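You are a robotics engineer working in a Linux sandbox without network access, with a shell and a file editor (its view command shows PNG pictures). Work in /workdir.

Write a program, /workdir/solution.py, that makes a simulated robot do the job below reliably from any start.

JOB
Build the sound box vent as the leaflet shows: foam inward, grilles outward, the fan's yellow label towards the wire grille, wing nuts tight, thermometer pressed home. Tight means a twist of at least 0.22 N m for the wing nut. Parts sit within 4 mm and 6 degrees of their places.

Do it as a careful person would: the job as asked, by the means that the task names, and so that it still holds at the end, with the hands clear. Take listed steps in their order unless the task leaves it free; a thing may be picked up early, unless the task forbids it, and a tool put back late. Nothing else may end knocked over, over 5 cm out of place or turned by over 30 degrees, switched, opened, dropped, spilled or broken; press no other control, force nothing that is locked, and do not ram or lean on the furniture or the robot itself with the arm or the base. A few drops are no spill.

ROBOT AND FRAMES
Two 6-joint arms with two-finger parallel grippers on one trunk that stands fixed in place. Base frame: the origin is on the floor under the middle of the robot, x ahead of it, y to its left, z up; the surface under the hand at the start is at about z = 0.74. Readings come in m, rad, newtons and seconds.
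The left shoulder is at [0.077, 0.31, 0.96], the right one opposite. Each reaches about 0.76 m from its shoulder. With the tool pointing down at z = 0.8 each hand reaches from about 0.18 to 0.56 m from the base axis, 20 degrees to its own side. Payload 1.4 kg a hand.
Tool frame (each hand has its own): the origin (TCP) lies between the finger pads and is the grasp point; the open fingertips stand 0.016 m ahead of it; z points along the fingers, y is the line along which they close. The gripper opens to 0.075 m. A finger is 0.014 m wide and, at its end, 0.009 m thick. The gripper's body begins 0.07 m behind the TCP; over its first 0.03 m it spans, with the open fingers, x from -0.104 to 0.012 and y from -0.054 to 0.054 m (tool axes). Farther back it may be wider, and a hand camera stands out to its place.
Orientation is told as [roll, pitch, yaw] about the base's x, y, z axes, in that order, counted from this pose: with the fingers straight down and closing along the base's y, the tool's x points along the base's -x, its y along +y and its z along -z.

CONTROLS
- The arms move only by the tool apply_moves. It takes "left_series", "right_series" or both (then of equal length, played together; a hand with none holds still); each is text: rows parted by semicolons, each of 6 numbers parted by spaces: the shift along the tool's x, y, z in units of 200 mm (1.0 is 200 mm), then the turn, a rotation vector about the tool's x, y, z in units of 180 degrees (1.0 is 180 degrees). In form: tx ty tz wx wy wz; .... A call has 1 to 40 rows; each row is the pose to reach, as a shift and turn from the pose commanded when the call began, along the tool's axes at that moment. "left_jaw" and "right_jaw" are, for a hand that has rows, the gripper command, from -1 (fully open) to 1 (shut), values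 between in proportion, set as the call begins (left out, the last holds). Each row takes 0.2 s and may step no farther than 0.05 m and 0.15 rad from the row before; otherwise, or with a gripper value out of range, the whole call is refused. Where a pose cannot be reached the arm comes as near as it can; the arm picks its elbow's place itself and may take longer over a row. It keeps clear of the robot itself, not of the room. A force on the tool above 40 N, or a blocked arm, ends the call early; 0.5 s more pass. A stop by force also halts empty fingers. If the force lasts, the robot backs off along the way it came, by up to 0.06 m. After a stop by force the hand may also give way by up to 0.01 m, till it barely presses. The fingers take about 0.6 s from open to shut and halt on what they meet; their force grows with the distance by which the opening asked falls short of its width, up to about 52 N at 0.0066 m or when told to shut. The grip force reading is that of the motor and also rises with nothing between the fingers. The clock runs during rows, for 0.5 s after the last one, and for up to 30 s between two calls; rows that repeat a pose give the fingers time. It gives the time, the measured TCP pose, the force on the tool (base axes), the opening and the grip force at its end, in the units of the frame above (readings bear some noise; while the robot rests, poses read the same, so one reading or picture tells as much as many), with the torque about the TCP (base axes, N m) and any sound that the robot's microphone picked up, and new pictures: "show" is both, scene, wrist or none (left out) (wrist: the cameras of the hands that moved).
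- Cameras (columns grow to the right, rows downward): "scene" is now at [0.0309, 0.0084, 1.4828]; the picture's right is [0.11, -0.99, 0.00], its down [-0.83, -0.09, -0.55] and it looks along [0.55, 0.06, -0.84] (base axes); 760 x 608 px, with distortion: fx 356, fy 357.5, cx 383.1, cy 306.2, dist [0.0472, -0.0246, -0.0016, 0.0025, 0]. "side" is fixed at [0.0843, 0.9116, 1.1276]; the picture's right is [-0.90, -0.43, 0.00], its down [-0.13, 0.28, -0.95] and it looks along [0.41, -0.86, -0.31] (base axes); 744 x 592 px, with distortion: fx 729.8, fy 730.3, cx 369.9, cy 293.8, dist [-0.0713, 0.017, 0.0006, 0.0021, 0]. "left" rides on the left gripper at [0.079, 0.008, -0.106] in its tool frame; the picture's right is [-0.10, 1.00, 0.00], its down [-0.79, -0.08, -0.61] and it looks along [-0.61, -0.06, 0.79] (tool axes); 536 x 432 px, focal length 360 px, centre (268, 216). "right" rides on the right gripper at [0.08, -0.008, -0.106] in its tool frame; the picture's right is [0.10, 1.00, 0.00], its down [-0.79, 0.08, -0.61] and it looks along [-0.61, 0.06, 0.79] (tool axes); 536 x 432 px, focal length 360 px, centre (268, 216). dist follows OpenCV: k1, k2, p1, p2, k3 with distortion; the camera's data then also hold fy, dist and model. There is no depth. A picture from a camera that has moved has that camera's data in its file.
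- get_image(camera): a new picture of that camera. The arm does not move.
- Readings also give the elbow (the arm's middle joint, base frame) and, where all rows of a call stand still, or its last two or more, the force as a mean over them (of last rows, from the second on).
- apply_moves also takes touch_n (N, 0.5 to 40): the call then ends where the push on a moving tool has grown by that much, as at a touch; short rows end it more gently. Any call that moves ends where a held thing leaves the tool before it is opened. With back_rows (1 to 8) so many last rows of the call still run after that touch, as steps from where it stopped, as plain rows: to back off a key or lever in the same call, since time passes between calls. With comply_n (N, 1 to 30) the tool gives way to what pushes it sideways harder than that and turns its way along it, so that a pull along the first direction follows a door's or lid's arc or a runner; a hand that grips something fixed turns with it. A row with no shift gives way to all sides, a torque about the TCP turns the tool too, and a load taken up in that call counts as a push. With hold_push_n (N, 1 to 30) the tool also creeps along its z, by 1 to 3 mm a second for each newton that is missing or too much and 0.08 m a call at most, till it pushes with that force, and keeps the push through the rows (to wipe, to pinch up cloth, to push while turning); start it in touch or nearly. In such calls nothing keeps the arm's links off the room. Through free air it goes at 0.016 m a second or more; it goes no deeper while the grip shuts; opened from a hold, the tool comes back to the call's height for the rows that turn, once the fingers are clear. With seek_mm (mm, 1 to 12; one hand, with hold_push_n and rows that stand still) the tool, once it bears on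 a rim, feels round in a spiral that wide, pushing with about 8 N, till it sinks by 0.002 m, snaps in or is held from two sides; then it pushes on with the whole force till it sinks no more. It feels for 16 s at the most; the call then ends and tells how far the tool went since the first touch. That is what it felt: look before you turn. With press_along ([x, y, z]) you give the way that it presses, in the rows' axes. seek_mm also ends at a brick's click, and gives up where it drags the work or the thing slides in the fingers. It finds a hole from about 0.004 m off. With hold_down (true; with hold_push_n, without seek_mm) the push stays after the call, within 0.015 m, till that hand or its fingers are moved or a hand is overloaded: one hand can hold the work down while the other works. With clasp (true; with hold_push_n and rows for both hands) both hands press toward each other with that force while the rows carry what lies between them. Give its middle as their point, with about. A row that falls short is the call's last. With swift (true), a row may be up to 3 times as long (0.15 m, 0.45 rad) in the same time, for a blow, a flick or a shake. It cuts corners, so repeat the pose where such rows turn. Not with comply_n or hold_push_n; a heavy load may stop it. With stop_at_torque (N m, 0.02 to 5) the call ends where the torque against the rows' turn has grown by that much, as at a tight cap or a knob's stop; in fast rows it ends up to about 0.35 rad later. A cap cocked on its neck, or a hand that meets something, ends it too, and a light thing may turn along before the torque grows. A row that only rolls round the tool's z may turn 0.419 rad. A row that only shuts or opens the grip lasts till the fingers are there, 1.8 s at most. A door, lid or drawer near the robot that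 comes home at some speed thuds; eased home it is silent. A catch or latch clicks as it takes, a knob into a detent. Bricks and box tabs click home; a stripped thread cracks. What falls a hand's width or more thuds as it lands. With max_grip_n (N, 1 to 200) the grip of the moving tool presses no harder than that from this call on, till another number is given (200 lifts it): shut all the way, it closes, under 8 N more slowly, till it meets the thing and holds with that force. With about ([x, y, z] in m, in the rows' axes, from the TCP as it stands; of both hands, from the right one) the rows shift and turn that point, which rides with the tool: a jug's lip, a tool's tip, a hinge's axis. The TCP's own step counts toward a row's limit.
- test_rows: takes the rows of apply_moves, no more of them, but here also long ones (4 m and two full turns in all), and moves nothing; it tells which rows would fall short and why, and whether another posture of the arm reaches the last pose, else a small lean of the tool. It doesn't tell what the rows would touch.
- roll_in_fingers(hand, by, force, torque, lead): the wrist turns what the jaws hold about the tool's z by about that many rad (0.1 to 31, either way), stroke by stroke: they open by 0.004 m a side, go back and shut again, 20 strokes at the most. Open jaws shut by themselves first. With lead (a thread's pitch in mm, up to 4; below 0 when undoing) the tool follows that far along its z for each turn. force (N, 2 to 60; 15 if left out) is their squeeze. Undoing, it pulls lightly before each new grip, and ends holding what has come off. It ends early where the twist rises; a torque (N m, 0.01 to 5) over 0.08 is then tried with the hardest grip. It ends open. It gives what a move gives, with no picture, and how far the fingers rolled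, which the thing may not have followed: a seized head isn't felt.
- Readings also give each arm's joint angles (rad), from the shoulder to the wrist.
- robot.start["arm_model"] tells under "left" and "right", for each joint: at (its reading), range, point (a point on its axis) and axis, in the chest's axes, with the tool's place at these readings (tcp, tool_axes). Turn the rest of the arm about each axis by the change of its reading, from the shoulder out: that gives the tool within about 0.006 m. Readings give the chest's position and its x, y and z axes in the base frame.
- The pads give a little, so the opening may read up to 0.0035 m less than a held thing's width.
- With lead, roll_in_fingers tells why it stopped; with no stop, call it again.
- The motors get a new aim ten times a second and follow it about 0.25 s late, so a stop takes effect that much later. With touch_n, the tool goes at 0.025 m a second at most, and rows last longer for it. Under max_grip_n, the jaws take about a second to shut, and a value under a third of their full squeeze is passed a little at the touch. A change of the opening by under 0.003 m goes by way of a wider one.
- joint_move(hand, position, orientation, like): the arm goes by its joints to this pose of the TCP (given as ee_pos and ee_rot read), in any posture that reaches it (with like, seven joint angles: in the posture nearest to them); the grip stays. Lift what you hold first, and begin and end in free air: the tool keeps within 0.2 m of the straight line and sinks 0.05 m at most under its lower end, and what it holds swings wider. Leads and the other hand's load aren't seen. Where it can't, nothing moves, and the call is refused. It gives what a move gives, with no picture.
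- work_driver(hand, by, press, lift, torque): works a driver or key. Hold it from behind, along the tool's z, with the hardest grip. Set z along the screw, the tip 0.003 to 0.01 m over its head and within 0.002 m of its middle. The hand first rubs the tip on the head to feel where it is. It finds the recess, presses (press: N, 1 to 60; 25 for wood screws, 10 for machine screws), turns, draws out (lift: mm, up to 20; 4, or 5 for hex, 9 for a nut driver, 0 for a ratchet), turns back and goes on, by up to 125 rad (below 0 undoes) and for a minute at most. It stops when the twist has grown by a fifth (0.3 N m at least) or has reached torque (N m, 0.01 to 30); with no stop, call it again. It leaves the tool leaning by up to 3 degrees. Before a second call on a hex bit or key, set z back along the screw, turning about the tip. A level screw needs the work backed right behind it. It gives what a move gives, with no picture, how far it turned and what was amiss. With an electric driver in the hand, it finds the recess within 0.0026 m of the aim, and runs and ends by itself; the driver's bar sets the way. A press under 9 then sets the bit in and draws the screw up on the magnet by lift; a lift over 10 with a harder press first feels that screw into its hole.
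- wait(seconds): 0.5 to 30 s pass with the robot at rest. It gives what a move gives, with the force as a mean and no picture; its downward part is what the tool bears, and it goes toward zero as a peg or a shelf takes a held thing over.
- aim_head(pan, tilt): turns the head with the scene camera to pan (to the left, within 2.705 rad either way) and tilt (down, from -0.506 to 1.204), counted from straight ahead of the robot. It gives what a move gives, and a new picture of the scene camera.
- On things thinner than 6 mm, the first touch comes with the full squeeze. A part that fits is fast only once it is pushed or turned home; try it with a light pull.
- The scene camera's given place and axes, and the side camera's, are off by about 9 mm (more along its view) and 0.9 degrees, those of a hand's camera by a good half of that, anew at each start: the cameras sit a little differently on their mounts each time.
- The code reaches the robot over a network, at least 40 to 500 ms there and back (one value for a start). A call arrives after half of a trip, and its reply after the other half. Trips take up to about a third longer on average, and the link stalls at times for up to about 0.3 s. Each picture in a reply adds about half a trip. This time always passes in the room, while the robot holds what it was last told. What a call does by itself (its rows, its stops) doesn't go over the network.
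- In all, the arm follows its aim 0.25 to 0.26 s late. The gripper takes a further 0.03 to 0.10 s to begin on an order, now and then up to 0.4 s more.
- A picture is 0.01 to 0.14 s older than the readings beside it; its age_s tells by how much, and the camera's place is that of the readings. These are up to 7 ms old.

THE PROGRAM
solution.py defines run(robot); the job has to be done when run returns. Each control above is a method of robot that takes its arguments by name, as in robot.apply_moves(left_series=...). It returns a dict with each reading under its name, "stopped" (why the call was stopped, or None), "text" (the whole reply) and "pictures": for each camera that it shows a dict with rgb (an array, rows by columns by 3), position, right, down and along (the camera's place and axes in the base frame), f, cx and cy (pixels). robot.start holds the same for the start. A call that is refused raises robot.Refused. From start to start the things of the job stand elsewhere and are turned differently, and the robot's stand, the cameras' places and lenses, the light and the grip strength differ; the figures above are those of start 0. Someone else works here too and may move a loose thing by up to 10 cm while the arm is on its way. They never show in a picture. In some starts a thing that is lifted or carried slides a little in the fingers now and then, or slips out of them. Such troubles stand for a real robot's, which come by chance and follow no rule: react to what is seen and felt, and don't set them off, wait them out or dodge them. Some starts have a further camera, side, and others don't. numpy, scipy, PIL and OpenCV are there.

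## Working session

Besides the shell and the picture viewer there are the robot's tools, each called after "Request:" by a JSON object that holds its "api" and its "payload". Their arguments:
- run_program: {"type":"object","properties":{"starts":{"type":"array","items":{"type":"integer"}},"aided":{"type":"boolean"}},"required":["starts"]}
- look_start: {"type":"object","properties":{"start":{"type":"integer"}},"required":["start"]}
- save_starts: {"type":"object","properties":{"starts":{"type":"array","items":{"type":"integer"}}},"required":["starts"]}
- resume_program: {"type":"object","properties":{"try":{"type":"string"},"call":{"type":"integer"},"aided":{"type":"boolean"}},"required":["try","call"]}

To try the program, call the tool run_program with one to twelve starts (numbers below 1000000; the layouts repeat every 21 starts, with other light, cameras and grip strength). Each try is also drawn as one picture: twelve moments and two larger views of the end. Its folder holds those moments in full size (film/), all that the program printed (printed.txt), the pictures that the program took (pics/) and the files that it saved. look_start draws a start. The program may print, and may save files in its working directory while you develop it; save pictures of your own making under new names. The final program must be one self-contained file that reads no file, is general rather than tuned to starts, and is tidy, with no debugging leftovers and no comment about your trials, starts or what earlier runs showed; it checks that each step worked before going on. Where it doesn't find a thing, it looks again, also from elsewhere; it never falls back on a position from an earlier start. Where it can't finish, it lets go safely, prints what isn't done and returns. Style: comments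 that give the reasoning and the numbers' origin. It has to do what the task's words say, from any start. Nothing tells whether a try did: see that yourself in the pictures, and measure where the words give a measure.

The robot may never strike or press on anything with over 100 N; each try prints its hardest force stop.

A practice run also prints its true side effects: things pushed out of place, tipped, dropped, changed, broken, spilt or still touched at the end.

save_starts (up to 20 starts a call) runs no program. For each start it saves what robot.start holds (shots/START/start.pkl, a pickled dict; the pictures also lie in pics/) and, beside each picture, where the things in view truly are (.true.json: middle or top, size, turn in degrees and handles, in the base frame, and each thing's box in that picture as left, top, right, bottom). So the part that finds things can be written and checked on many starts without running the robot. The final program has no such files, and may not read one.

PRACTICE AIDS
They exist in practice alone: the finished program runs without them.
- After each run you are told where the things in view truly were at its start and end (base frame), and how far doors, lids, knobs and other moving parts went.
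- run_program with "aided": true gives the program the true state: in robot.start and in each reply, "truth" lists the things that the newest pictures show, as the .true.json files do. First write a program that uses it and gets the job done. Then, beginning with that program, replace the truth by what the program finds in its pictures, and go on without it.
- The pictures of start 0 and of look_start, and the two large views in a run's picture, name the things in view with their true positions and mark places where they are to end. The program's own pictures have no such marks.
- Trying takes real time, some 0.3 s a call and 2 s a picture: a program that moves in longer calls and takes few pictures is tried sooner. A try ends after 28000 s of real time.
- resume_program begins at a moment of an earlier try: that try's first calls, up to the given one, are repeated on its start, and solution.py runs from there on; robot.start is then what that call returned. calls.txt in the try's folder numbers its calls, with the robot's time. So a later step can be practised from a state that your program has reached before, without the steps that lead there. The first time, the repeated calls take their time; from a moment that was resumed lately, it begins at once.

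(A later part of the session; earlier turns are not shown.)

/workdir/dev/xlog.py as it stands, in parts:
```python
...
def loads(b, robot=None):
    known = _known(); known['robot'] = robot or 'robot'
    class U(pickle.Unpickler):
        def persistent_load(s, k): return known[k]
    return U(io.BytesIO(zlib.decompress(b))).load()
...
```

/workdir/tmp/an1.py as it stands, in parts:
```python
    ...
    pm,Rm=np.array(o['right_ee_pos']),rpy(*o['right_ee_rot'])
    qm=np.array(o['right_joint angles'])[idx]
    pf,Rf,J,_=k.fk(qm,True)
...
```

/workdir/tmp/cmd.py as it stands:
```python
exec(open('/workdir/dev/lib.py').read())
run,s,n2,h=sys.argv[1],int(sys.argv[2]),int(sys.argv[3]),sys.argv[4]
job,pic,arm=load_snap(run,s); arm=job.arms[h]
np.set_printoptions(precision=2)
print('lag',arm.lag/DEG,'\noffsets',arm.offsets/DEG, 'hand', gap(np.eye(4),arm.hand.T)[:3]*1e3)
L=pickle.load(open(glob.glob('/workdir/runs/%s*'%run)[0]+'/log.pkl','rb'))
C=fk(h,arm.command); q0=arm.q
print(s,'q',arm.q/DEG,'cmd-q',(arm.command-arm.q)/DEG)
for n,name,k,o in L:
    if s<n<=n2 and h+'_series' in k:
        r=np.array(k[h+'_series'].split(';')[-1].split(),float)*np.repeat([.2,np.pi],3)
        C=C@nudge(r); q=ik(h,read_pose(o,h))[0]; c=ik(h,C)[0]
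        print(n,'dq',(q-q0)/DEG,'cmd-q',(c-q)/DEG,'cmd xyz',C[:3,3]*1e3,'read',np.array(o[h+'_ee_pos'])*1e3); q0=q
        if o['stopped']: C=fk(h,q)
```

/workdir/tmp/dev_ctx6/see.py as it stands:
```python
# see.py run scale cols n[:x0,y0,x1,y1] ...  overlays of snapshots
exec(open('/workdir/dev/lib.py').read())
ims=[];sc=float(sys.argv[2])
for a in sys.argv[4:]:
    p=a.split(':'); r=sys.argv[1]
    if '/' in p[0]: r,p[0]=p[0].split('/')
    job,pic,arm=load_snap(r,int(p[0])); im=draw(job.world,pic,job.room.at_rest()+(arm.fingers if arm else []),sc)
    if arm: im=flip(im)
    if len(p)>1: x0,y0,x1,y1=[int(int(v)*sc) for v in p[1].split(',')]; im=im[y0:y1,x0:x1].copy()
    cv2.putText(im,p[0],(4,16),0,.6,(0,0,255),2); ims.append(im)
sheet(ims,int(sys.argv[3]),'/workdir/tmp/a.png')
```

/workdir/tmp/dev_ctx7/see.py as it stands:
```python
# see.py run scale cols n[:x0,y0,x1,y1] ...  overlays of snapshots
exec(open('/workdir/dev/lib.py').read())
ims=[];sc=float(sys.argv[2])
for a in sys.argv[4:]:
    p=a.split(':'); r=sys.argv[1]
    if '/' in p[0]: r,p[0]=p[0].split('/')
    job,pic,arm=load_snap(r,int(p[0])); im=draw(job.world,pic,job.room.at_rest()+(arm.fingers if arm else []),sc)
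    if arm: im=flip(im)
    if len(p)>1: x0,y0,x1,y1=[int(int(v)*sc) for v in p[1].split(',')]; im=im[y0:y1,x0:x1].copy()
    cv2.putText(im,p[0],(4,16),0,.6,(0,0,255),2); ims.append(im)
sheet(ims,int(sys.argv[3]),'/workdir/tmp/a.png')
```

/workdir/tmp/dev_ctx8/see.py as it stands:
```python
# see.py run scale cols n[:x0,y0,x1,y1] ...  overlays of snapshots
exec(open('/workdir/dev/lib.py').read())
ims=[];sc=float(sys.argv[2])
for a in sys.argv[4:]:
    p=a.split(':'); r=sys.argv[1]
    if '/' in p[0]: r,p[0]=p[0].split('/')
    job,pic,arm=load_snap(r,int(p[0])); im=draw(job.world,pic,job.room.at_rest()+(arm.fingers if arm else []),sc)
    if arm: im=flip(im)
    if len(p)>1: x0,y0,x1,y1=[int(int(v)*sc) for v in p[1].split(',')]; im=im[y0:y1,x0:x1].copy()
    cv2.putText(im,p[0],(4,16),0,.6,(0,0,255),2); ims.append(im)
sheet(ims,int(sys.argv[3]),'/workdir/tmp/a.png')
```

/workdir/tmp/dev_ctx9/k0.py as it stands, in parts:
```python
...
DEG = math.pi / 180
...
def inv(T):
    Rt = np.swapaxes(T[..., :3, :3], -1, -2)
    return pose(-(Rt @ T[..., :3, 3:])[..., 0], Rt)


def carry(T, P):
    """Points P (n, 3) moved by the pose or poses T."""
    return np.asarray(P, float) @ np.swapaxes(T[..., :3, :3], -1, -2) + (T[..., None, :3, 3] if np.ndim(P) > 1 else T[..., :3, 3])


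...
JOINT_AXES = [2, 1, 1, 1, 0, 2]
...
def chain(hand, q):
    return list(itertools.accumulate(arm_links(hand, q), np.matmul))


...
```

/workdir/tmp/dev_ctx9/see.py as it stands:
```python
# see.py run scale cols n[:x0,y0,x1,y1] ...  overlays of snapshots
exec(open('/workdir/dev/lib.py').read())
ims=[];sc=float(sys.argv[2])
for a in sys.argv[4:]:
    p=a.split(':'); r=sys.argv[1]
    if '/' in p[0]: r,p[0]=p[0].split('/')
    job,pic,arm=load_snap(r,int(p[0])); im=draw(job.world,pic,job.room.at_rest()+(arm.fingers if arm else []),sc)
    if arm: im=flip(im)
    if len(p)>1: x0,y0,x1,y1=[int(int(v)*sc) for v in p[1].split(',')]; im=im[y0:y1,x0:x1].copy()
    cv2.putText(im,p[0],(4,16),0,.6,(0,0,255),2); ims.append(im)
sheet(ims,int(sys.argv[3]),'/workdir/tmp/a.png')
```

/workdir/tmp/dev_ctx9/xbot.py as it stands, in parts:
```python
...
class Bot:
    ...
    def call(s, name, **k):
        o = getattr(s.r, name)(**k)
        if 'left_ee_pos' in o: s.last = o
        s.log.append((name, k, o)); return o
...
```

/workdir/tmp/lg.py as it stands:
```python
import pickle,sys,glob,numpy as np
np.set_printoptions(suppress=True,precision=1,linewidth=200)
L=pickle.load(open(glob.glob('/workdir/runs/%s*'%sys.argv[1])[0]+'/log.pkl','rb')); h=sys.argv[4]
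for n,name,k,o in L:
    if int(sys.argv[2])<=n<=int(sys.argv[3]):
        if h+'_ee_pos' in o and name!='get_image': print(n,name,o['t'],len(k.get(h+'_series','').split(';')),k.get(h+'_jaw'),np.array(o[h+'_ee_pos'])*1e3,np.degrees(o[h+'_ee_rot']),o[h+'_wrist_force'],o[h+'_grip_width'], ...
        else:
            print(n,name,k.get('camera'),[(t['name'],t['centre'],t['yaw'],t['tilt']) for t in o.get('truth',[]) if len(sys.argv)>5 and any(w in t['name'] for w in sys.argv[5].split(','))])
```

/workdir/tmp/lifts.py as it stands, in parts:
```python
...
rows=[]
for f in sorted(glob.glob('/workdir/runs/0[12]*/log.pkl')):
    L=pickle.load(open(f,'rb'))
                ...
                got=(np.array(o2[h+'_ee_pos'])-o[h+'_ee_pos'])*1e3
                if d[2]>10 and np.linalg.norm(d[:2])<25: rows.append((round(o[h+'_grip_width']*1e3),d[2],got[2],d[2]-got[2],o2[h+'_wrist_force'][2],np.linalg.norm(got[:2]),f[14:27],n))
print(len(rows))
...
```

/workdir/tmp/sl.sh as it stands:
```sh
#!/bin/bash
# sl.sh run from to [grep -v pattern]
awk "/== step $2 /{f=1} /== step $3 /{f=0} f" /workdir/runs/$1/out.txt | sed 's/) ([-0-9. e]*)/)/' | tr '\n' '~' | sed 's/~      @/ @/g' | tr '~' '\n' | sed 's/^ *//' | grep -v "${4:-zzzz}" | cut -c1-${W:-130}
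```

```bash
cd /workdir; export OMP_NUM_THREADS=1 OPENBLAS_NUM_THREADS=1; python - <<'E'
exec(open('/workdir/dev/lib.py').read())
np.set_printoptions(precision=1)
for f in sorted(glob.glob('/workdir/runs/0[12]*/log.pkl')):
    L=pickle.load(open(f,'rb')); prev=None
    for n,name,k,o in L:
        if o.get('stopped') and 'blocked' in o['stopped']:
            h='left' if 'left_series' in k else 'right'
            R=np.array([r.split() for r in k[h+'_series'].split(';')],float)*np.repeat([200,180],3)
            d=np.diff(np.vstack([np.zeros(6),R]),axis=0)
            print(f[14:26],n,o['stopped'][:22],len(R),'dt %.1f'%(o['t']-prev['t']),'steps',np.linalg.norm(d[-4:,:3],axis=1),np.linalg.norm(d[-4:,3:],axis=1),'q',np.degrees(o[h+'_joint angles']),'q0',np.degrees(prev[h+'_joint angles'])[3].round(),o[h+'_wrist_force'])
        if 'left_ee_pos' in o: prev=o
E
W=150 tmp/sl.sh 029_start201 12 13 "inspect\|confirm lid 1" | head -90
```

```text
017_start24/ 613 stopped in row 3 (righ 7 dt 1.3 steps [1.9 2.4 2.9 0. ] [6.2 6.2 6.2 0. ] q [ 40.1   3.7   0.  139.   40.8  91.8 -51.9] q0 138.0 [-1.3, -1.2, -0.6]
029_start199 463 stopped in row 20 (lef 20 dt 5.3 steps [8.9 8.6 8.2 0. ] [7.5 7.5 7.5 0. ] q [15.6 49.8  0.  58.7 56.2 86.2 -9. ] q0 23.0 [-3.4, 0.9, -1.1]
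029_start199 474 stopped in row 29 (lef 29 dt 7.1 steps [5.8 5.7 5.6 0. ] [4.1 4.1 4.1 0. ] q [16.7 54.8  0.  44.6 68.5 88.9 -3.1] q0 25.0 [-4.8, 1.5, -1.1]
== step 12  call 418 cpu 236.19 t 1072.50
glance right 0.63 0.71 [-1.3 -2.7 -1.2] [-0.5 0.1 -0.1] @421
glance right 0.59 0.67 [-7.1 1.5 1.8] [-0.1 0.8 0.1] @424
glance left 0.58 0.67 [-1.4 1.6 -1.2] [-0.2 0.6 -0.2] @427
glance right 0.57 0.80 [4.4 -1.5 0.2] [-0.2 0.3 -0.3] @430
find lid False 3.42 (0.84 134441.51 57273.82) 11137 [701.6 -19.0 754.1] [-0.0 0.0 1.0] -87.74
plan drag [701.6 -19.1] 0.008 60 ([595.0 -49.1 -87.5])
plan rake lid right 7 8.28 [701.6 -19.0 754.1] [-27.4 -4.1] [0.8 0.0 -0.5] 18.22
glance right 0.33 0.69 [-0.6 -6.6 -2.4] [0.0 0.6 -0.5] @432
stroked [-7.6 31.2 -2.3] [4.5 1.3 -0.3]
glance right 0.48 0.84 [4.6 -2.5 1.5] [0.1 0.2 0.1] @441
find lid False 3.33 (0.82 129538.11 54960.45) 11089 [685.7 -24.6 754.0] [0.0 -0.0 1.0] -88.76
plan drag [685.6 -24.6] 0.008 60 ([595.0 -44.6 -87.5])
plan rake lid right 19 6.64 [685.7 -24.6 754.0] [-41.2 5.3] [0.8 0.1 -0.7] 16.84
glance right 0.39 0.71 [-3.3 -7.0 -2.9] [-0.2 0.3 -0.2] @443
stroked [-2.1 22.1 0.4] [5.7 1.1 -1.2]
glance right 0.56 0.80 [4.0 -2.1 -1.7] [0.3 0.3 0.1] @452
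find lid False 3.25 (0.78 136916.90 57834.50) 11041 [660.5 -24.0 753.9] [0.0 0.0 1.0] -93.45
plan drag [660.5 -24.0] 0.008 60 ([595.0 -44.0 -87.5])
plan lid ((right [1.1 -4.8 28.9] [-0.3 0.4 -0.9] table595,-44,-87)) 32.93 51 0
glance right 0.44 0.75 [-3.1 -6.6 -1.1] [-0.1 0.2 -0.2] @454
glance right 0.57 0.74 [5.2 -1.0 -1.9] [0.2 0.2 0.1] @460
find lid False 3.28 (0.79 129303.24 54705.26) 10993 [663.5 -20.9 754.0] [0.0 0.0 1.0] -93.45
plan drag [663.5 -20.9] 0.008 60 ([595.0 -40.9 -87.4])
plan lid ((right [-0.9 -5.9 29.7] [-0.1 0.5 -0.9] table595,-41,-87)) 32.93 49 0
glance right 0.42 0.78 [-2.3 -7.3 -0.8] [-0.2 0.3 -0.3] @462
glance right 0.52 0.83 [4.7 -2.2 1.0] [-0.1 0.2 0.1] @468
find lid False 3.41 (0.82 141745.36 59743.09) 10897 [664.7 -19.9 754.1] [0.0 0.0 1.0] -93.47
plan drag [664.7 -19.9] 0.008 60 ([600.0 -49.9 -87.4])
plan lid ((right [-0.9 -5.9 29.7] [-0.1 0.5 -0.9] table600,-50,-87)) 33.27 49 0
glance right 0.42 0.75 [-3.3 -7.4 -1.8] [-0.2 0.2 -0.4] @470
glance right 0.52 0.76 [4.1 -1.2 -0.7] [0.4 0.2 0.2] @476
find lid False 3.33 (0.80 127019.20 53459.04) 10753 [674.8 -15.8 754.1] [-0.0 -0.0 1.0] -93.34
plan rake lid right 30 7.07 [674.8 -15.8 754.1] [-57.2 15.0] [0.7 0.2 -0.7] 19.75
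glance right 0.34 0.59 [-0.5 -4.4 -2.0] [-0.1 0.1 -0.1] @478
stroked [-6.0 24.3 -0.1] [5.5 1.2 -0.8]
glance left 0.57 0.64 [-0.2 0.5 -2.6] [-0.4 0.3 0.2] @487
find lid False 3.49 (0.90 122750.45 51591.72) 10609 [640.7 -2.1 754.4] [0.0 -0.0 1.0] -95.05
plan rake lid right 36 6.80 [640.7 -2.1 754.4] [-19.6 -34.5] [0.5 0.7 -0.6] 21.50
glance right 0.42 0.77 [-0.4 6.2 -2.2] [-0.3 0.5 -0.1] @490
stroked [-1.3 -21.7 1.2] [5.1 4.1 -1.3]
glance right 0.55 0.65 [4.2 2.3 -1.3] [0.1 0.1 -0.2] @497
find lid False 3.55 (0.88 131985.39 55545.36) 10561 [629.4 -21.6 754.0] [0.0 0.0 1.0] -93.41
plan lid ((right [11.3 0.0 32.8] [-0.5 0.0 -0.9] floor417,-32,-87)) 9.67 2 12.00
glance right 0.40 0.80 [-1.5 -6.5 -1.1] [0.0 0.2 -0.0] @499
width 0.0001 0.0204 grip off [9.9 12.5 -11.5] [-2.9 1.3 -1.3]
TROUBLE the fingers did not get the lid 505
glance right 0.55 0.70 [3.9 -0.6 -0.1] [0.0 0.2 0.1] @509
find lid False 3.41 (0.85 138324.85 58257.19) 10753 [642.3 -22.3 754.2] [-0.0 0.0 1.0] -92.16
plan rake lid right 38 6.23 [642.3 -22.3 754.2] [-29.7 4.3] [0.6 0.3 -0.7] 19.34
glance right 0.46 0.76 [-1.2 -3.5 -1.4] [-0.4 0.3 -0.3] @511
stroked [-3.1 21.8 -2.3] [4.0 -0.7 -0.1]
glance right 0.50 0.64 [1.4 -0.2 -1.9] [0.5 0.1 0.2] @519
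find lid False 3.42 (0.85 121585.71 51462.53) 10705 [630.5 -17.8 753.9] [0.0 0.0 1.0] -94.90
plan lid ((right [5.1 0.0 34.7] [-0.6 0.0 -0.8] floor417,-32,-87)) 9.65 2 12.00
glance right 0.41 0.79 [-2.5 -6.8 -1.5] [0.0 0.3 0.0] @521
width 0.0233 0.0204 grip off [2.0 1.1 -3.0] [0.1 0.1 0.0]
loosened after 0 0
glance right 0.39 0 [0.0 0.0 0.0] [0.0 0.0 0.0] @530
loosened after 0.11 0.12
glance left 0.52 0.11 [0.0 0.0 0.0] [0.0 0.0 0.0] @533
aim [0.2 -4.6 -5.8] [0.1 -2.1 0.5]
aim [1.3 -5.1 -4.2] [-0.1 -1.8 0.3]
aim [0.6 -3.2 -1.0] [-0.0 -1.0 0.2]
down 28.92 [0.7 -1.1 28.9] [-0.8 0.0 0.0] [-0.7 -3.7 4.6]
down 16.29 [-0.2 8.4 16.3] [0.5 -0.4 -0.6] [2.5 -0.9 3.1]
down 15.50 [-2.1 8.3 15.5] [0.5 1.2 -0.4] [-4.1 -5.8 12.9]
loosened after 0.08784 0.12
glance left 0.51 0.08784 [0.0 0.0 0.0] [0.0 0.0 0.0] @546
confirm lid 4 0.75 27165.20 0.98 [6.1 0.9 0.3] [0.6 -7.3 -0.1]
aim [0.3 -5.5 -10.9] [0.3 -2.9 0.4]
aim [1.3 -5.2 -8.3] [0.3 -1.6 0.9]
aim [-2.0 -0.1 -4.9] [0.7 0.0 0.5]
down 28.69 [0.6 -1.1 28.7] [-0.8 -0.0 -0.1] [-0.8 -2.6 8.7]
down 26.95 [-4.2 13.4 26.9] [2.8 0.6 -0.2] [1.5 -1.0 4.4]
down 25.81 [-7.7 24.8 25.8] [6.8 1.4 0.4] [-7.2 -3.6 17.8]
aim [0.3 0.2 -3.7] [0.3 -0.3 0.2]
aim [0.3 -3.2 -4.1] [-0.4 -0.8 -0.0]
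aim [-3.6 -2.2 -4.4] [0.6 -0.2 0.6]
down 28.47 [0.9 -2.4 28.5] [-0.6 -0.0 -0.1] [-1.6 -0.7 2.1]
down 29.24 [-3.1 7.4 29.2] [0.2 -0.1 -1.0] [5.2 1.5 7.0]
loosened after 0.07204 0.11
glance left 0.52 0.07204 [0.0 0.0 0.0] [0.0 0.0 0.0] @568
aim [0.9 1.0 1.0] [-0.2 0.1 -0.4]
FAILED 12 790, in lower
arm.glide(tool(seat.depth + 0.008, x, y))
```

```bash
cd /workdir; export OMP_NUM_THREADS=1 OPENBLAS_NUM_THREADS=1; python dev/see.py 029_start201 0.8 3 499 519 521 530 533 546; python tmp/cmd.py 029_start201 521 532 right | cut -c1-190;  python tmp/cmd.py 029_start201 499 505 right | cut -c1-190; python tmp/lg.py 029_start201 526 532 right | cut -c1-150
```

```text
lag [[-0.28 -0.84 -1.73 -0.25 -0.66 -0.74]
 [ 0.26  1.58 -0.37  1.1   0.63  0.87]] 
offsets [-0.54 -1.36  2.11 -3.29 -1.45  1.41] hand [-2.42 -6.83 -1.68]
521 q [  16.16   78.8    34.24   46.14   29.21 -114.01] cmd-q [-0.34  1.2   0.47 -1.54  0.78 -0.85]
522 dq [-0.02  4.6  -9.37  3.96  0.04 -0.2 ] cmd-q [-0.32  2.72 -3.31  1.7   0.74 -0.78] cmd xyz [626.24 -17.2  781.64] read [627.1 -14.8 791.8]
523 dq [ 0.02  1.11  0.36 -0.53  0.03  0.02] cmd-q [-0.34  1.61  0.15 -0.42  0.82 -0.79] cmd xyz [620.94 -18.46 763.42] read [624.1 -15.4 778.9]
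524 dq [-0.08 -0.68  2.48 -2.73  0.46 -0.14] cmd-q [-0.25  2.92 -1.77  0.36  0.42 -0.67] cmd xyz [622.68 -17.82 756.71] read [625.6 -14.9 776.5]
525 dq [ 0.28  0.19 -0.   -0.05 -0.07  0.05] cmd-q [ 0.06  2.96 -3.08  1.57 -0.87  0.91] cmd xyz [620.7  -14.38 757.4 ] read [623.8 -12.4 774.4]
526 dq [-0.25  0.85 -1.84  1.12 -0.07  0.09] cmd-q [-0.23  2.32 -1.43  0.52 -0.88  0.81] cmd xyz [623.2  -19.86 755.99] read [625.6 -14.8 774.5]
527 dq [-0.03 -0.12  0.32 -0.4  -0.26 -0.04] cmd-q [-0.2   2.44 -1.74  0.92 -0.63  0.85] cmd xyz [623.2  -19.86 755.99] read [626.6 -15.5 774. ]
528 dq [-0.02 -3.8   2.12  4.63 -1.17  0.07] cmd-q [-0.18  0.05 -5.43  0.83  0.54  0.78] cmd xyz [632.41 -17.24 823.53] read [617.8 -20.9 792.1]
529 dq [  4.67 -51.06  66.21  -3.     3.63   1.79] cmd-q [ 0.08  0.65 -0.15 -1.44  3.04  0.91] cmd xyz [415.72 -27.22 912.93] read [415.2 -34.9 909.2]
531 dq [-0.44 -1.43  2.25 -1.46  0.59  1.38] cmd-q [-0.43 -1.92 -0.88 -0.74  3.13  0.72] cmd xyz [416.56 -32.8  936.11] read [411.  -38.3 910.8]
lag [[-0.3  -0.88 -2.36 -0.42 -0.5  -0.7 ]
 [ 0.21  2.22 -0.62  1.26  0.65  0.66]] 
offsets [-0.54 -1.37  2.1  -3.28 -1.45  1.39] hand [-1.21 -6.14 -1.16]
499 q [  15.9    77.09   35.41   48.89   25.13 -111.94] cmd-q [-0.28  2.27 -1.2   0.06  0.73 -0.57]
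500 dq [  0.38  14.04 -21.65  13.45   0.09   0.08] cmd-q [ 0.04 -0.03  2.98 -0.19  0.64  0.82] cmd xyz [592.43 -30.05 737.07] read [603.7 -28.9 751.5]
501 dq [-0.31 -6.56  7.31 -6.79  0.35  0.24] cmd-q [-0.13 -1.15 -0.57  0.03  0.29  0.62] cmd xyz [627.83 -25.06 802.34] read [623.1 -25.8 786.6]
502 dq [ 0.11 -0.43  4.01 -3.    0.02 -0.08] cmd-q [ 0.16  2.9  -2.16  0.05 -0.89 -0.67] cmd xyz [618.5  -26.37 752.89] read [619.6 -25.5 772.1]
503 dq [ 0.02  2.23 -4.48  0.03 -0.19 -0.12] cmd-q [ 0.14  0.84  1.4  -0.39 -0.84 -0.55] cmd xyz [622.8  -25.48 756.71] read [628.4 -23.2 774.6]
504 dq [-0.07 -4.51  7.38 -4.46  0.06  0.11] cmd-q [ 0.21  1.87 -4.14  3.67 -0.97  0.7 ] cmd xyz [627.72 -23.84 782.6 ] read [630.5 -23.2 785.2]
505 dq [ 0.07  0.12 -0.87  2.08 -0.09  0.58] cmd-q [ 0.14  1.75 -3.27  1.59 -0.87  0.12] cmd xyz [627.72 -23.84 782.6 ] read [626.1 -23.8 785.6]
526 apply_moves 1414.0 2 None [625.6 -14.8 774.5] [ 10.1  34.7 -89.2] [-2.6, -0.4, 2.8] 0.0534  []
527 apply_moves 1415.2 2 1.0 [626.6 -15.5 774. ] [ 10.4  34.5 -89.2] [-2.3, -0.5, 3.3] 0.0233  []
528 apply_moves 1417.1 5 None [617.8 -20.9 792.1] [  7.4  32.6 -91.2] [-3.1, -0.6, -1.5] 0.0217  []
529 apply_moves 1422.8 25 1.0 [415.2 -34.9 909.2] [ -6.4  31.8 -91.6] [0.2, 0.4, -0.5] 0.0217  []
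530 get_image right []
531 apply_moves 1425.1 3 None [411.  -38.3 910.8] [ -5.1  32.7 -90.1] [3.2, 1.3, -3.4] 0.0213  []
532 apply_moves 1429.5 1 None [411.  -38.4 911.3] [ -5.   32.9 -90.1] [2.2, 1.2, -2.7] 0.0213  []
```

View /workdir/tmp/a.png

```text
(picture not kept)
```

```bash
cd /workdir; cat dev/k7.py
```

```text
PITCH = 0.001
# The job asks for 0.22 N m; the reading holds up to 0.1 N m of the wrist's own friction, and some noise.
# A buffer that is turned along adds about as much again.
TIGHT, BUFFER_DRAG = 0.4, 0.1
# A nut slides 7.5 mm on to its stud before the thread takes, and meets its buffer a little over 12 half turns later.
NUT_START, FREE_HALF_TURNS = STUD_TOP - 7.5, 11


class Winder:
    """A hand that turns one nut clockwise by its hub, in half turns, since the wings repeat so and the wrist has little more."""

    def __init__(self, arm, seat):
        ways = grips("nut").pose
        self.arm, self.nut, self.seat, self.half_turns, self.angle = arm, arm.held, seat, 0, 0.0
        self.grip = Grip(ways[np.abs(ways - inv(self.nut.pose) @ arm.pose).sum((1, 2)).argmin()], 0.014, 0)

    def note(self, sigma):
        """Tell the belief how far down its stud the nut has come, and how it is turned."""
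        sunk = (self.half_turns + self.angle / math.pi) * PITCH / 2
        self.nut.put(self.seat.parent, self.seat.T @ flat_pose(0, 0, -sunk, -self.angle), sigma)

    def begin(self):
        """Start from where the hand has the nut. The way is reckoned in the readings' frame, so that their errors drop out."""
        arm = self.arm
        self.axis = inv(arm.pose) @ pose(self.nut.pose[:3, 3])
        self.start = fk(arm.name, arm.q) @ self.axis @ flat_pose(0, 0, self.half_turns * PITCH / 2, self.angle)
        self.note(SEATED)
        # How far above its first grip the hand is to close, and how far it sags below its aim.
        arm.held, self.higher, self.sag = None, 0.0, 0.0

    def turn_to(self, angle, step, pause=0, **options):
        """After a pause of so many rows, turn the hand in rows of that step, as deep as the thread leads.
        Returns the torque at rest, or None if the turn was stopped."""
        arm, angles = self.arm, np.linspace(self.angle, angle, 1 + max(1, math.ceil(abs(angle - self.angle) / step - 1e-6)))[1:]
        level = self.higher - (self.half_turns + 0.5) * PITCH / 2
        tools = self.start @ flat_pose(0, 0, level + self.sag, -angles) @ inv(self.axis)
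        reply = arm.follow([arm.q] * pause + list(ik(arm.name, tools)[0]), learn=False, swift=step > 0.15, **options)
        at = inv(self.start) @ fk(arm.name, arm.q) @ self.axis
        reached = (1 - yaw_of(at)) % (2 * math.pi) - 1
        say("   twist", self.half_turns, angle / DEG, reached / DEG, reply["t"], gap(tools[-1], fk(arm.name, arm.q))[:3] * 1e3, (at[2, 3] - level) * 1e3, self.higher * 1e3, arm.force, np.array(reply[arm.name + "_wrist_torque"]) * 100, arm.width * 1e3)
        self.angle = reached if reply["stopped"] else angle
        if arm.jaw:
            self.sag = np.clip(self.sag + 0.7 * (level - at[2, 3]), -0.003, 0.005)
        elif not 0.008 < arm.width < 0.023:
            raise Trouble("the fingers have lost the nut")
        return None if reply["stopped"] else reply[arm.name + "_wrist_torque"][2]

    def advance(self, by, step, **options):
        """Turn the nut on; after each half turn the open fingers go back round the wings first."""
        if self.angle > math.pi - 0.01:
            # Fingers that stand wider than the hub have caught the buffer, and turn the nut only by its wings.
            self.higher = np.clip(self.higher + 0.0012 * (self.arm.width > 0.017) - 0.0012 * (self.arm.width < 0.011), -0.0024, 0.0024)
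            self.turn_to(0, 0.35, 2, jaw=0.056)
            self.half_turns += 1
            options.update(pause=3, jaw=0)
        return self.turn_to(min(self.angle + by, math.pi), step, **options)

    def run_down(self):
        while self.half_turns + self.angle / math.pi < FREE_HALF_TURNS - 0.01:
            # A stop may come of a mere jolt; the torque at rest tells.
            if self.advance(math.pi, 0.29, stop_at_torque=0.3) is None and (self.advance(2 * DEG, 0.07) or 0) > 0.2:
                return

    def tighten(self):
        # A stop comes 0.3 s late and the wrist gives 0.18 N m a degree, so the hand turns slowly; since the
        # torque reads true only at rest, it goes on in small steps from the first sign of resistance.
        fine, limit = 1, self.half_turns + 14
        while self.half_turns < limit:
            torque = self.advance(2 * DEG, 0.07) if fine else self.advance(60 * DEG, 0.03, stop_at_torque=0.2)
            if fine and torque is not None and torque > TIGHT + BUFFER_DRAG * (self.arm.width > 0.017):
                say("   tight", self.half_turns, self.angle / DEG, torque)
                return
            fine = 8 if torque is None or torque > 0.2 else max(fine - 1, 0)
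        raise Trouble("the nut does not get tight")


class Job(Hands):
    def survey(self):
        for name, arm in self.arms.items():
            raised = up(max(0, 0.97 - arm.pose[2, 3])) @ arm.pose
            arm.follow([ik(name, raised)[0], ik(name, park_pose(name))[0]], jaw=OPENING)
        self.rig.call("aim_head", pan=0.0, tilt=0.95)
        self.room.survey(self.rig.picture("scene"))
        self.floor, self.lid, self.seated, self.winders = self.room.things["floor"][0], self.room.things["lid"][0], {}, []

    def calibrate(self):
        for name in ("right", "left"):
            arm = self.arms[name]
            for point, far in ((self.floor.pose[:3, 3], 0.34), (self.room.things["tray" if name == "right" else "rack"][0].pose[:3, 3], 0.3)):
                self.view(arm, point, far)
                self.glance(arm)
        self.room.place_table()

    def draw_near(self):
        """The lid can come no nearer than the floor lets it, and a hand can turn a nut only within 0.5 m of its arm's root."""
        def price(T):
            studs = carry(T, np.insert(np.array(STUDS) * MM, 2, 0, axis=1))
            far = np.min([np.linalg.norm((studs - arm_root(hand))[..., :2], axis=-1) for hand in SIDE], 0).max(-1)
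            return 40 * T[:, 0, 3] + 120 * np.maximum(far - 0.465, 0) + 5 * np.abs(T[:, 0, 0]) + 10 * np.abs(T[:, 1, 3] - y)

        for attempt in range(4):
            with contextlib.suppress(Trouble):
                if attempt:
                    self.locate(self.floor)
                x, y = self.floor.pose[:2, 3]
                if x + 0.16 * abs(self.floor.pose[0, 0]) > 0.39:
                    self.drag(self.floor, np.arange(min(x, 0.36), x + 0.001, 0.005), y + np.arange(-5, 6) * 0.01, np.arange(81, 100, 3) * DEG, price)
                return
            self.recover()
        self.locate(self.floor)

    def seats(self, kind, k, both=False):
        x, y, yaw = SEATS[kind][k]
        return [Seat(self.floor, place(x, y, yaw + a), TAB * MM, -0.0065 * (kind == "wall")) for a in ((0, 180) if both else (0,))]

    def panel(self, thing, seats):
        self.bring(thing, seats)
        self.seated[thing] = seats

    def inner(self, kind, k):
        """Of several alike, the nearest goes first, which clears the way to the farther ones."""
        waiting = [thing for thing in self.room.things[kind] if thing not in self.seated]
        thing = min(waiting, key=lambda thing: (thing.parent is None, middle(thing)[0]))
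        self.panel(thing, self.seats(kind, k, kind in ("baffle", "filter")))

    def inspect(self):
        """A panel that was nudged may stay leaning in its slot, by 12 degrees. Look at each, and seat such a one anew."""
        waiting = list(self.seated)
        for look in range(6):
            if not waiting:
                return
            point = np.mean([middle(thing) for thing in waiting[:None if look < 2 else 1]], 0)
            arm = self.arms["left" if (point[1] > 0) == (look % 2 == 0) else "right"]
            self.view(arm, point, 0.3, variety=0.1 * look)
            picture = self.glance(arm)
            for thing in list(waiting):
                saved, seat, shares = self.world.save(), thing.pose, []
                for sigma in (SEATED, spread(1, 2, 7, 2)):
                    self.world.restore(saved)
                    thing.loosen(sigma)
                    shares.append(fit(self.world, picture, [thing], tries=100))
                say("   inspect", thing.name, shares, gap(seat, thing.pose)[:3] * 1e3, gap(seat, thing.pose)[3:] / DEG)
                if shares[1] > max(shares[0] + 0.15, 0.45) and not sits(thing, seat, spread(3.5, 3, 4.5, 5)):
                    self.bring(thing, self.seated[thing])
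                    break
                self.world.restore(saved)
                if shares[0] > 0.4:
                    waiting.remove(thing)

    def wall(self, k):
        self.inspect()
        near = min(self.seats("wall", 0) + self.seats("wall", 1), key=lambda seat: seat.pose[0, 3] * (1 - 2 * k))
        self.panel(self.room.things["wall"][k], [near])

    def close_lid(self):
        self.inspect()
        seat = Seat(self.floor, place(0, 0, 0, TALL), (STUD_TOP - TALL) * MM)
        for _ in range(5):
            with contextlib.suppress(Trouble):
                if not self.lid.sure:
                    self.locate(self.lid)
                if Planner(self.room, self.lid).leg([seat], self.rests(self.lid)):
                    break
                (x, y), self.lid.sure = self.lid.pose[:2, 3], False
                if not self.drag(self.lid, np.arange(0.48, x - 0.005, 0.005), y + np.arange(-4, 5) * 0.01, [yaw_of(self.floor.pose)],
                                 lambda T: 40 * T[:, 0, 3] - 10 * np.abs(T[:, 1, 3]), 6):
                    self.rake(self.lid)
            self.recover()
        self.bring(self.lid, [seat])

    def studs(self, kind, height, twist=0.0):
        """Seats on each stud that waits for such a part, with the part's foot that high above the floor."""
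        def bears(part, at):
            return any(thing.parent is self.floor and np.allclose(thing.T[:2, 3] / MM, at, atol=20) for thing in self.room.things[part])

        return [Seat(self.floor, place(*at, yaw, height), (STUD_TOP - height) * MM, twist=twist)
                for at in STUDS if not bears(kind, at) and (kind == "buffer" or bears("buffer", at))
                for yaw in range(0, 360, 20 if twist else 360)]

    def buffer(self, k):
        self.bring(self.room.things["buffer"][k], self.studs("buffer", TALL + LID))

    def nut(self, k):
        """The studs stand outside the walls, so one tight nut alone would lever the lid up: all four go on loosely first."""
        self.bring(self.room.things["nut"][k], self.studs("nut", NUT_START, -math.pi), self.start_nut)

    def start_nut(self, arm, seat):
        self.lower(arm, seat)
        winder = Winder(arm, seat)
        self.wind(winder, winder.run_down)
        self.winders.append(winder)

    def tighten(self, k):
        self.wind(self.winders[k], self.winders[k].tighten)

    def wind(self, winder, work):
        """Take a nut on its stud, work on it, let go and see that it is there. After trouble, look at it and begin anew."""
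        arm, nut = winder.arm, winder.nut
        for attempt in range(4):
            try:
                if attempt:
                    self.recover()
                    self.view(arm, middle(nut), 0.18, variety=0.1)
                    self.read_wings(winder)
                if not arm.held:
                    self.take(arm, nut, winder.grip)
                winder.begin()
                work()
                arm.relax()
                arm.set_jaw(0.056)
                arm.lift(0.035)
                self.floor.loosen(spread(2, 0, 0, 1), True)
                return self.read_wings(winder)
            except Trouble as trouble:
                say("  TROUBLE", trouble, self.rig.robot.n)
                if attempt == 3:
                    raise

    def read_wings(self, winder):
        """See that a nut is on its stud, and how it is turned."""
        nut, done = winder.nut, winder.half_turns * math.pi + winder.angle
        winder.note(SEATED)
        picture, T = self.glance(winder.arm, nut), nut.pose
        merit = hunt(self.world, picture, nut, T @ flat_pose(0, 0, 0, np.arange(-15, 15) * 6 * DEG), spread(1, 2, 0.5, 4))
        say("   wings", merit, *self.world.note, gap(T, nut.pose)[:3] * 1e3, gap(T, nut.pose)[3:] / DEG)
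        snap(self, picture, nut)  # DEV
        there = merit > 0.4 and sits(nut, T, spread(4, 8, 15, 1))
        if there:
            # A half turn that is all but done counts as done, so that the next grip has the whole range before it.
            turns, angle = divmod(done - wrap(yaw_of(inv(T) @ nut.pose), math.pi) + 0.15, math.pi)
            winder.half_turns, winder.angle = int(turns), angle - 0.15
        winder.note(SEATED)
        tell(self, nut)  # DEV
        tell(self, self.lid)  # DEV
        if not there:
            raise Trouble("the nut does not show on its stud")

    def thermometer(self):
        """Stand its stem in the lid's hole, as deep as the grip allows, and push it home with the fingertips."""
        thing, home = self.room.things["thermometer"][0], place(*PROBE_HOLE, 0, LID)
        self.bring(thing, [Seat(self.lid, place(*PROBE_HOLE, yaw, LID + out), (30 - out) * MM, cost=out / 10)
                           for out in (8, 18) for yaw in range(0, 360, 30)])
        thing.loosen(spread(0, 5, 0, 0))
        tips = self.lid.pose @ home @ up(0.0098) @ np.array([tip_pinch(heading(a), tilt) for a in range(0, 360, 20) for tilt in (0, 12, 24)])
        for push in (0.015, 0.028, 0.04):
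            options = [(strain(np.minimum(*arm.solve(up(np.array([[-push], [0.04]])) @ tips)[1])) - 3 * tips[:, 2, 2] * -1, arm) for arm in self.arms.values()]
            cost, arm = min(options, key=lambda option: option[0].min())
            grip = inv(self.lid.pose) @ tips[cost.argmin()]
            arm.jaw = 0.002
            self.travel(arm, up(0.04) @ self.lid.pose @ grip)
            self.glance(arm, thing)
            arm.home_in(up(0.025) @ self.lid.pose @ grip, 0.002, tries=2)
            arm.glide(up(-push) @ self.lid.pose @ grip, step=0.005, learn=False)
            say("   pushed", gap(self.lid.pose @ grip, arm.pose)[:3] * 1e3, arm.force)
            arm.relax()
            arm.lift(0.04)
            thing.put(self.lid, home, spread(0.5, 4, 1, 0))
            self.view(arm, middle(thing), 0.2, [1, 0, -0.7])
            self.sight(arm, thing)
            say("   lies", thing.T[:3, 3] * 1e3)
            if thing.T[2, 3] - home[2, 3] < 0.0025:
                return
        raise Trouble("the thermometer does not go home")

    def steps(self):
        """The leaflet's steps in their order, as (what it brings about, what to call)."""
        def each(name, step, order):
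            return [(f"{name} {n + 1} of {len(order)}", functools.partial(step, k)) for n, k in enumerate(order)]

        return [("parts found", self.survey), ("cameras matched", self.calibrate), ("floor set ready", self.draw_near),
                *each("baffle", functools.partial(self.inner, "baffle"), (2, 1, 0)),
                *[(kind, functools.partial(self.inner, kind, 0)) for kind in ("fan", "filter", "louvre", "grille")],
                *each("side wall", self.wall, (0, 1)), ("lid", self.close_lid), *each("buffer", self.buffer, range(4)),
                *each("wing nut started", self.nut, range(4)), *each("wing nut tight", self.tighten, (3, 2, 1, 0)),
                ("thermometer", self.thermometer)]


def run(robot):
    job = Job(robot)
    steps = job.steps()
    try:
        while steps:
            steps[0][1]()
            steps.pop(0)
        print("The vent is built.")
    except (Trouble, robot.Refused) as trouble:
        print(f"Stopped: {trouble}. Not done: {', '.join(name for name, _ in steps)}.")
    finally:
        job.give_up()
```

```bash
cd /workdir; export OMP_NUM_THREADS=1 OPENBLAS_NUM_THREADS=1; cat > tmp/kp.py <<'E'
exec(open('/workdir/dev/lib.py').read())
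np.set_printoptions(precision=2)
rows=[]
for run in ('029_start199','029_start201'):
    L=pickle.load(open('/workdir/runs/%s/log.pkl'%run,'rb')); byn={n:o for n,_,_,o in L}
    for f in sorted(glob.glob('/workdir/runs/%s/snap_*.pkl'%run)):
        n=int(f[-7:-4])
        if run.endswith('199') and n>460: continue
        job=loads(pickle.load(open(f,'rb'))[2]); m=n
        while 'left_wrist_force' not in byn[m]: m-=1
        for h,arm in job.arms.items():
            o=byn[m]; links=chain(h,arm.q); p=links[-1][:3,3]; F=np.array(o[h+'_wrist_force']);T=np.array(o[h+'_wrist_torque'])
            ax=[l[:3,a] for l,a in zip(links,JOINT_AXES)]
            tau=np.array([a@(np.cross(p-l[:3,3],F)+T) for a,l in zip(ax,links)])
            g=np.zeros(6)
            if arm.held:
                c=carry(links[-1]@inv(arm.pose)@arm.held.pose,arm.held.shape.centre); g=np.array([a@np.cross(c-l[:3,3],-Z) for a,l in zip(ax,links)])
            rows.append((arm.command-arm.q,tau,g,arm.held.name if arm.held else '',arm.q,arm.lag.copy(),run,n,h))
pickle.dump(rows,open('/workdir/tmp/kp.pkl','wb'))
D=np.array([r[0] for r in rows]);Tq=np.array([r[1] for r in rows]);Q=np.array([r[4] for r in rows])
ok=Q[:,2]>50*DEG
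for j in range(6):
    k=-(D[ok,j]@Tq[ok,j])/(D[ok,j]@D[ok,j]); print(j,'kp',k,'res Nm',np.std(Tq[ok,j]+k*D[ok,j]),'tau sd',Tq[ok,j].std(), 'corr',np.corrcoef(D[ok,j],Tq[ok,j])[0,1])
for r in rows:
    if r[3] in('wall','lid'): print(r[6][-3:],r[7],r[8],r[3],'q3 %.0f'%(r[4][2]/DEG),'d',r[0]/DEG,'g',r[2][1:5])
E
python tmp/kp.py
```

```text
0 kp 19.2111800831986 res Nm 0.2251213608698877 tau sd 0.24217423008847352 corr -0.36883235264209063
1 kp 11.046603343723415 res Nm 0.6296831146117075 tau sd 0.6602916122200202 corr -0.3009398683561179
2 kp 35.00591628427444 res Nm 0.4625064278883785 tau sd 0.6794884646438457 corr -0.7342535253720431
3 kp 3.82642148099749 res Nm 0.4935125230777989 tau sd 0.4974129398185507 corr -0.12498917846576847
4 kp 4.69539258796987 res Nm 0.11256273218662387 tau sd 0.12490587657148829 corr -0.43344415071481746
5 kp 3.8980793729733283 res Nm 0.06288659800598152 tau sd 0.07304445103549224 corr -0.5087132822808601
199 366 left wall q3 99 d [-0.22  0.68 -0.64 -1.12 -0.66 -0.48] g [ 0.28  0.23 -0.02  0.01]
199 374 left wall q3 122 d [ 0.41 -1.47  0.47 -1.35 -0.86 -0.95] g [0.27 0.23 0.01 0.02]
199 407 left wall q3 76 d [-0.25  1.03 -0.14 -0.51  0.84  0.51] g [ 0.38  0.2  -0.04 -0.01]
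199 426 left wall q3 71 d [ 0.12 -1.81  0.15 -1.24  0.37  0.17] g [ 0.36  0.23 -0.02  0.01]
199 433 left wall q3 86 d [ 0.29  0.6   0.69  0.92 -1.32 -0.44] g [ 0.37  0.21 -0.03  0.03]
201 347 left wall q3 77 d [ 0.08 -1.98  0.51 -2.03 -1.21 -0.64] g [0.41 0.29 0.04 0.05]
201 356 left wall q3 102 d [ 0.59 -2.2   0.63 -2.22  0.1  -0.69] g [0.4  0.28 0.06 0.05]
201 384 left wall q3 62 d [-0.32  1.2  -0.09 -0.68  1.01  0.62] g [ 0.42  0.22 -0.03 -0.02]
201 401 left wall q3 49 d [ 0.2  -2.63  0.5  -1.98 -0.06  0.36] g [0.48 0.29 0.04 0.06]
201 410 left wall q3 68 d [ 0.47  0.85  0.23 -1.72 -2.2  -0.72] g [0.49 0.29 0.04 0.08]
201 530 right lid q3 95 d [ 0.08  0.65 -0.15 -1.44  3.04  0.91] g [ 0.41  0.27  0.04 -0.13]
201 533 right lid q3 97 d [-0.38 -1.77 -1.08 -0.51  3.    0.76] g [ 0.4   0.27  0.04 -0.13]
201 546 right lid q3 98 d [ 0.3  -2.1  -0.53  0.43  0.93  0.96] g [ 0.4   0.28  0.04 -0.13]
201 568 right lid q3 101 d [-0.28 -2.22 -0.45  0.42  3.77  1.45] g [ 0.4   0.27  0.05 -0.15]
```

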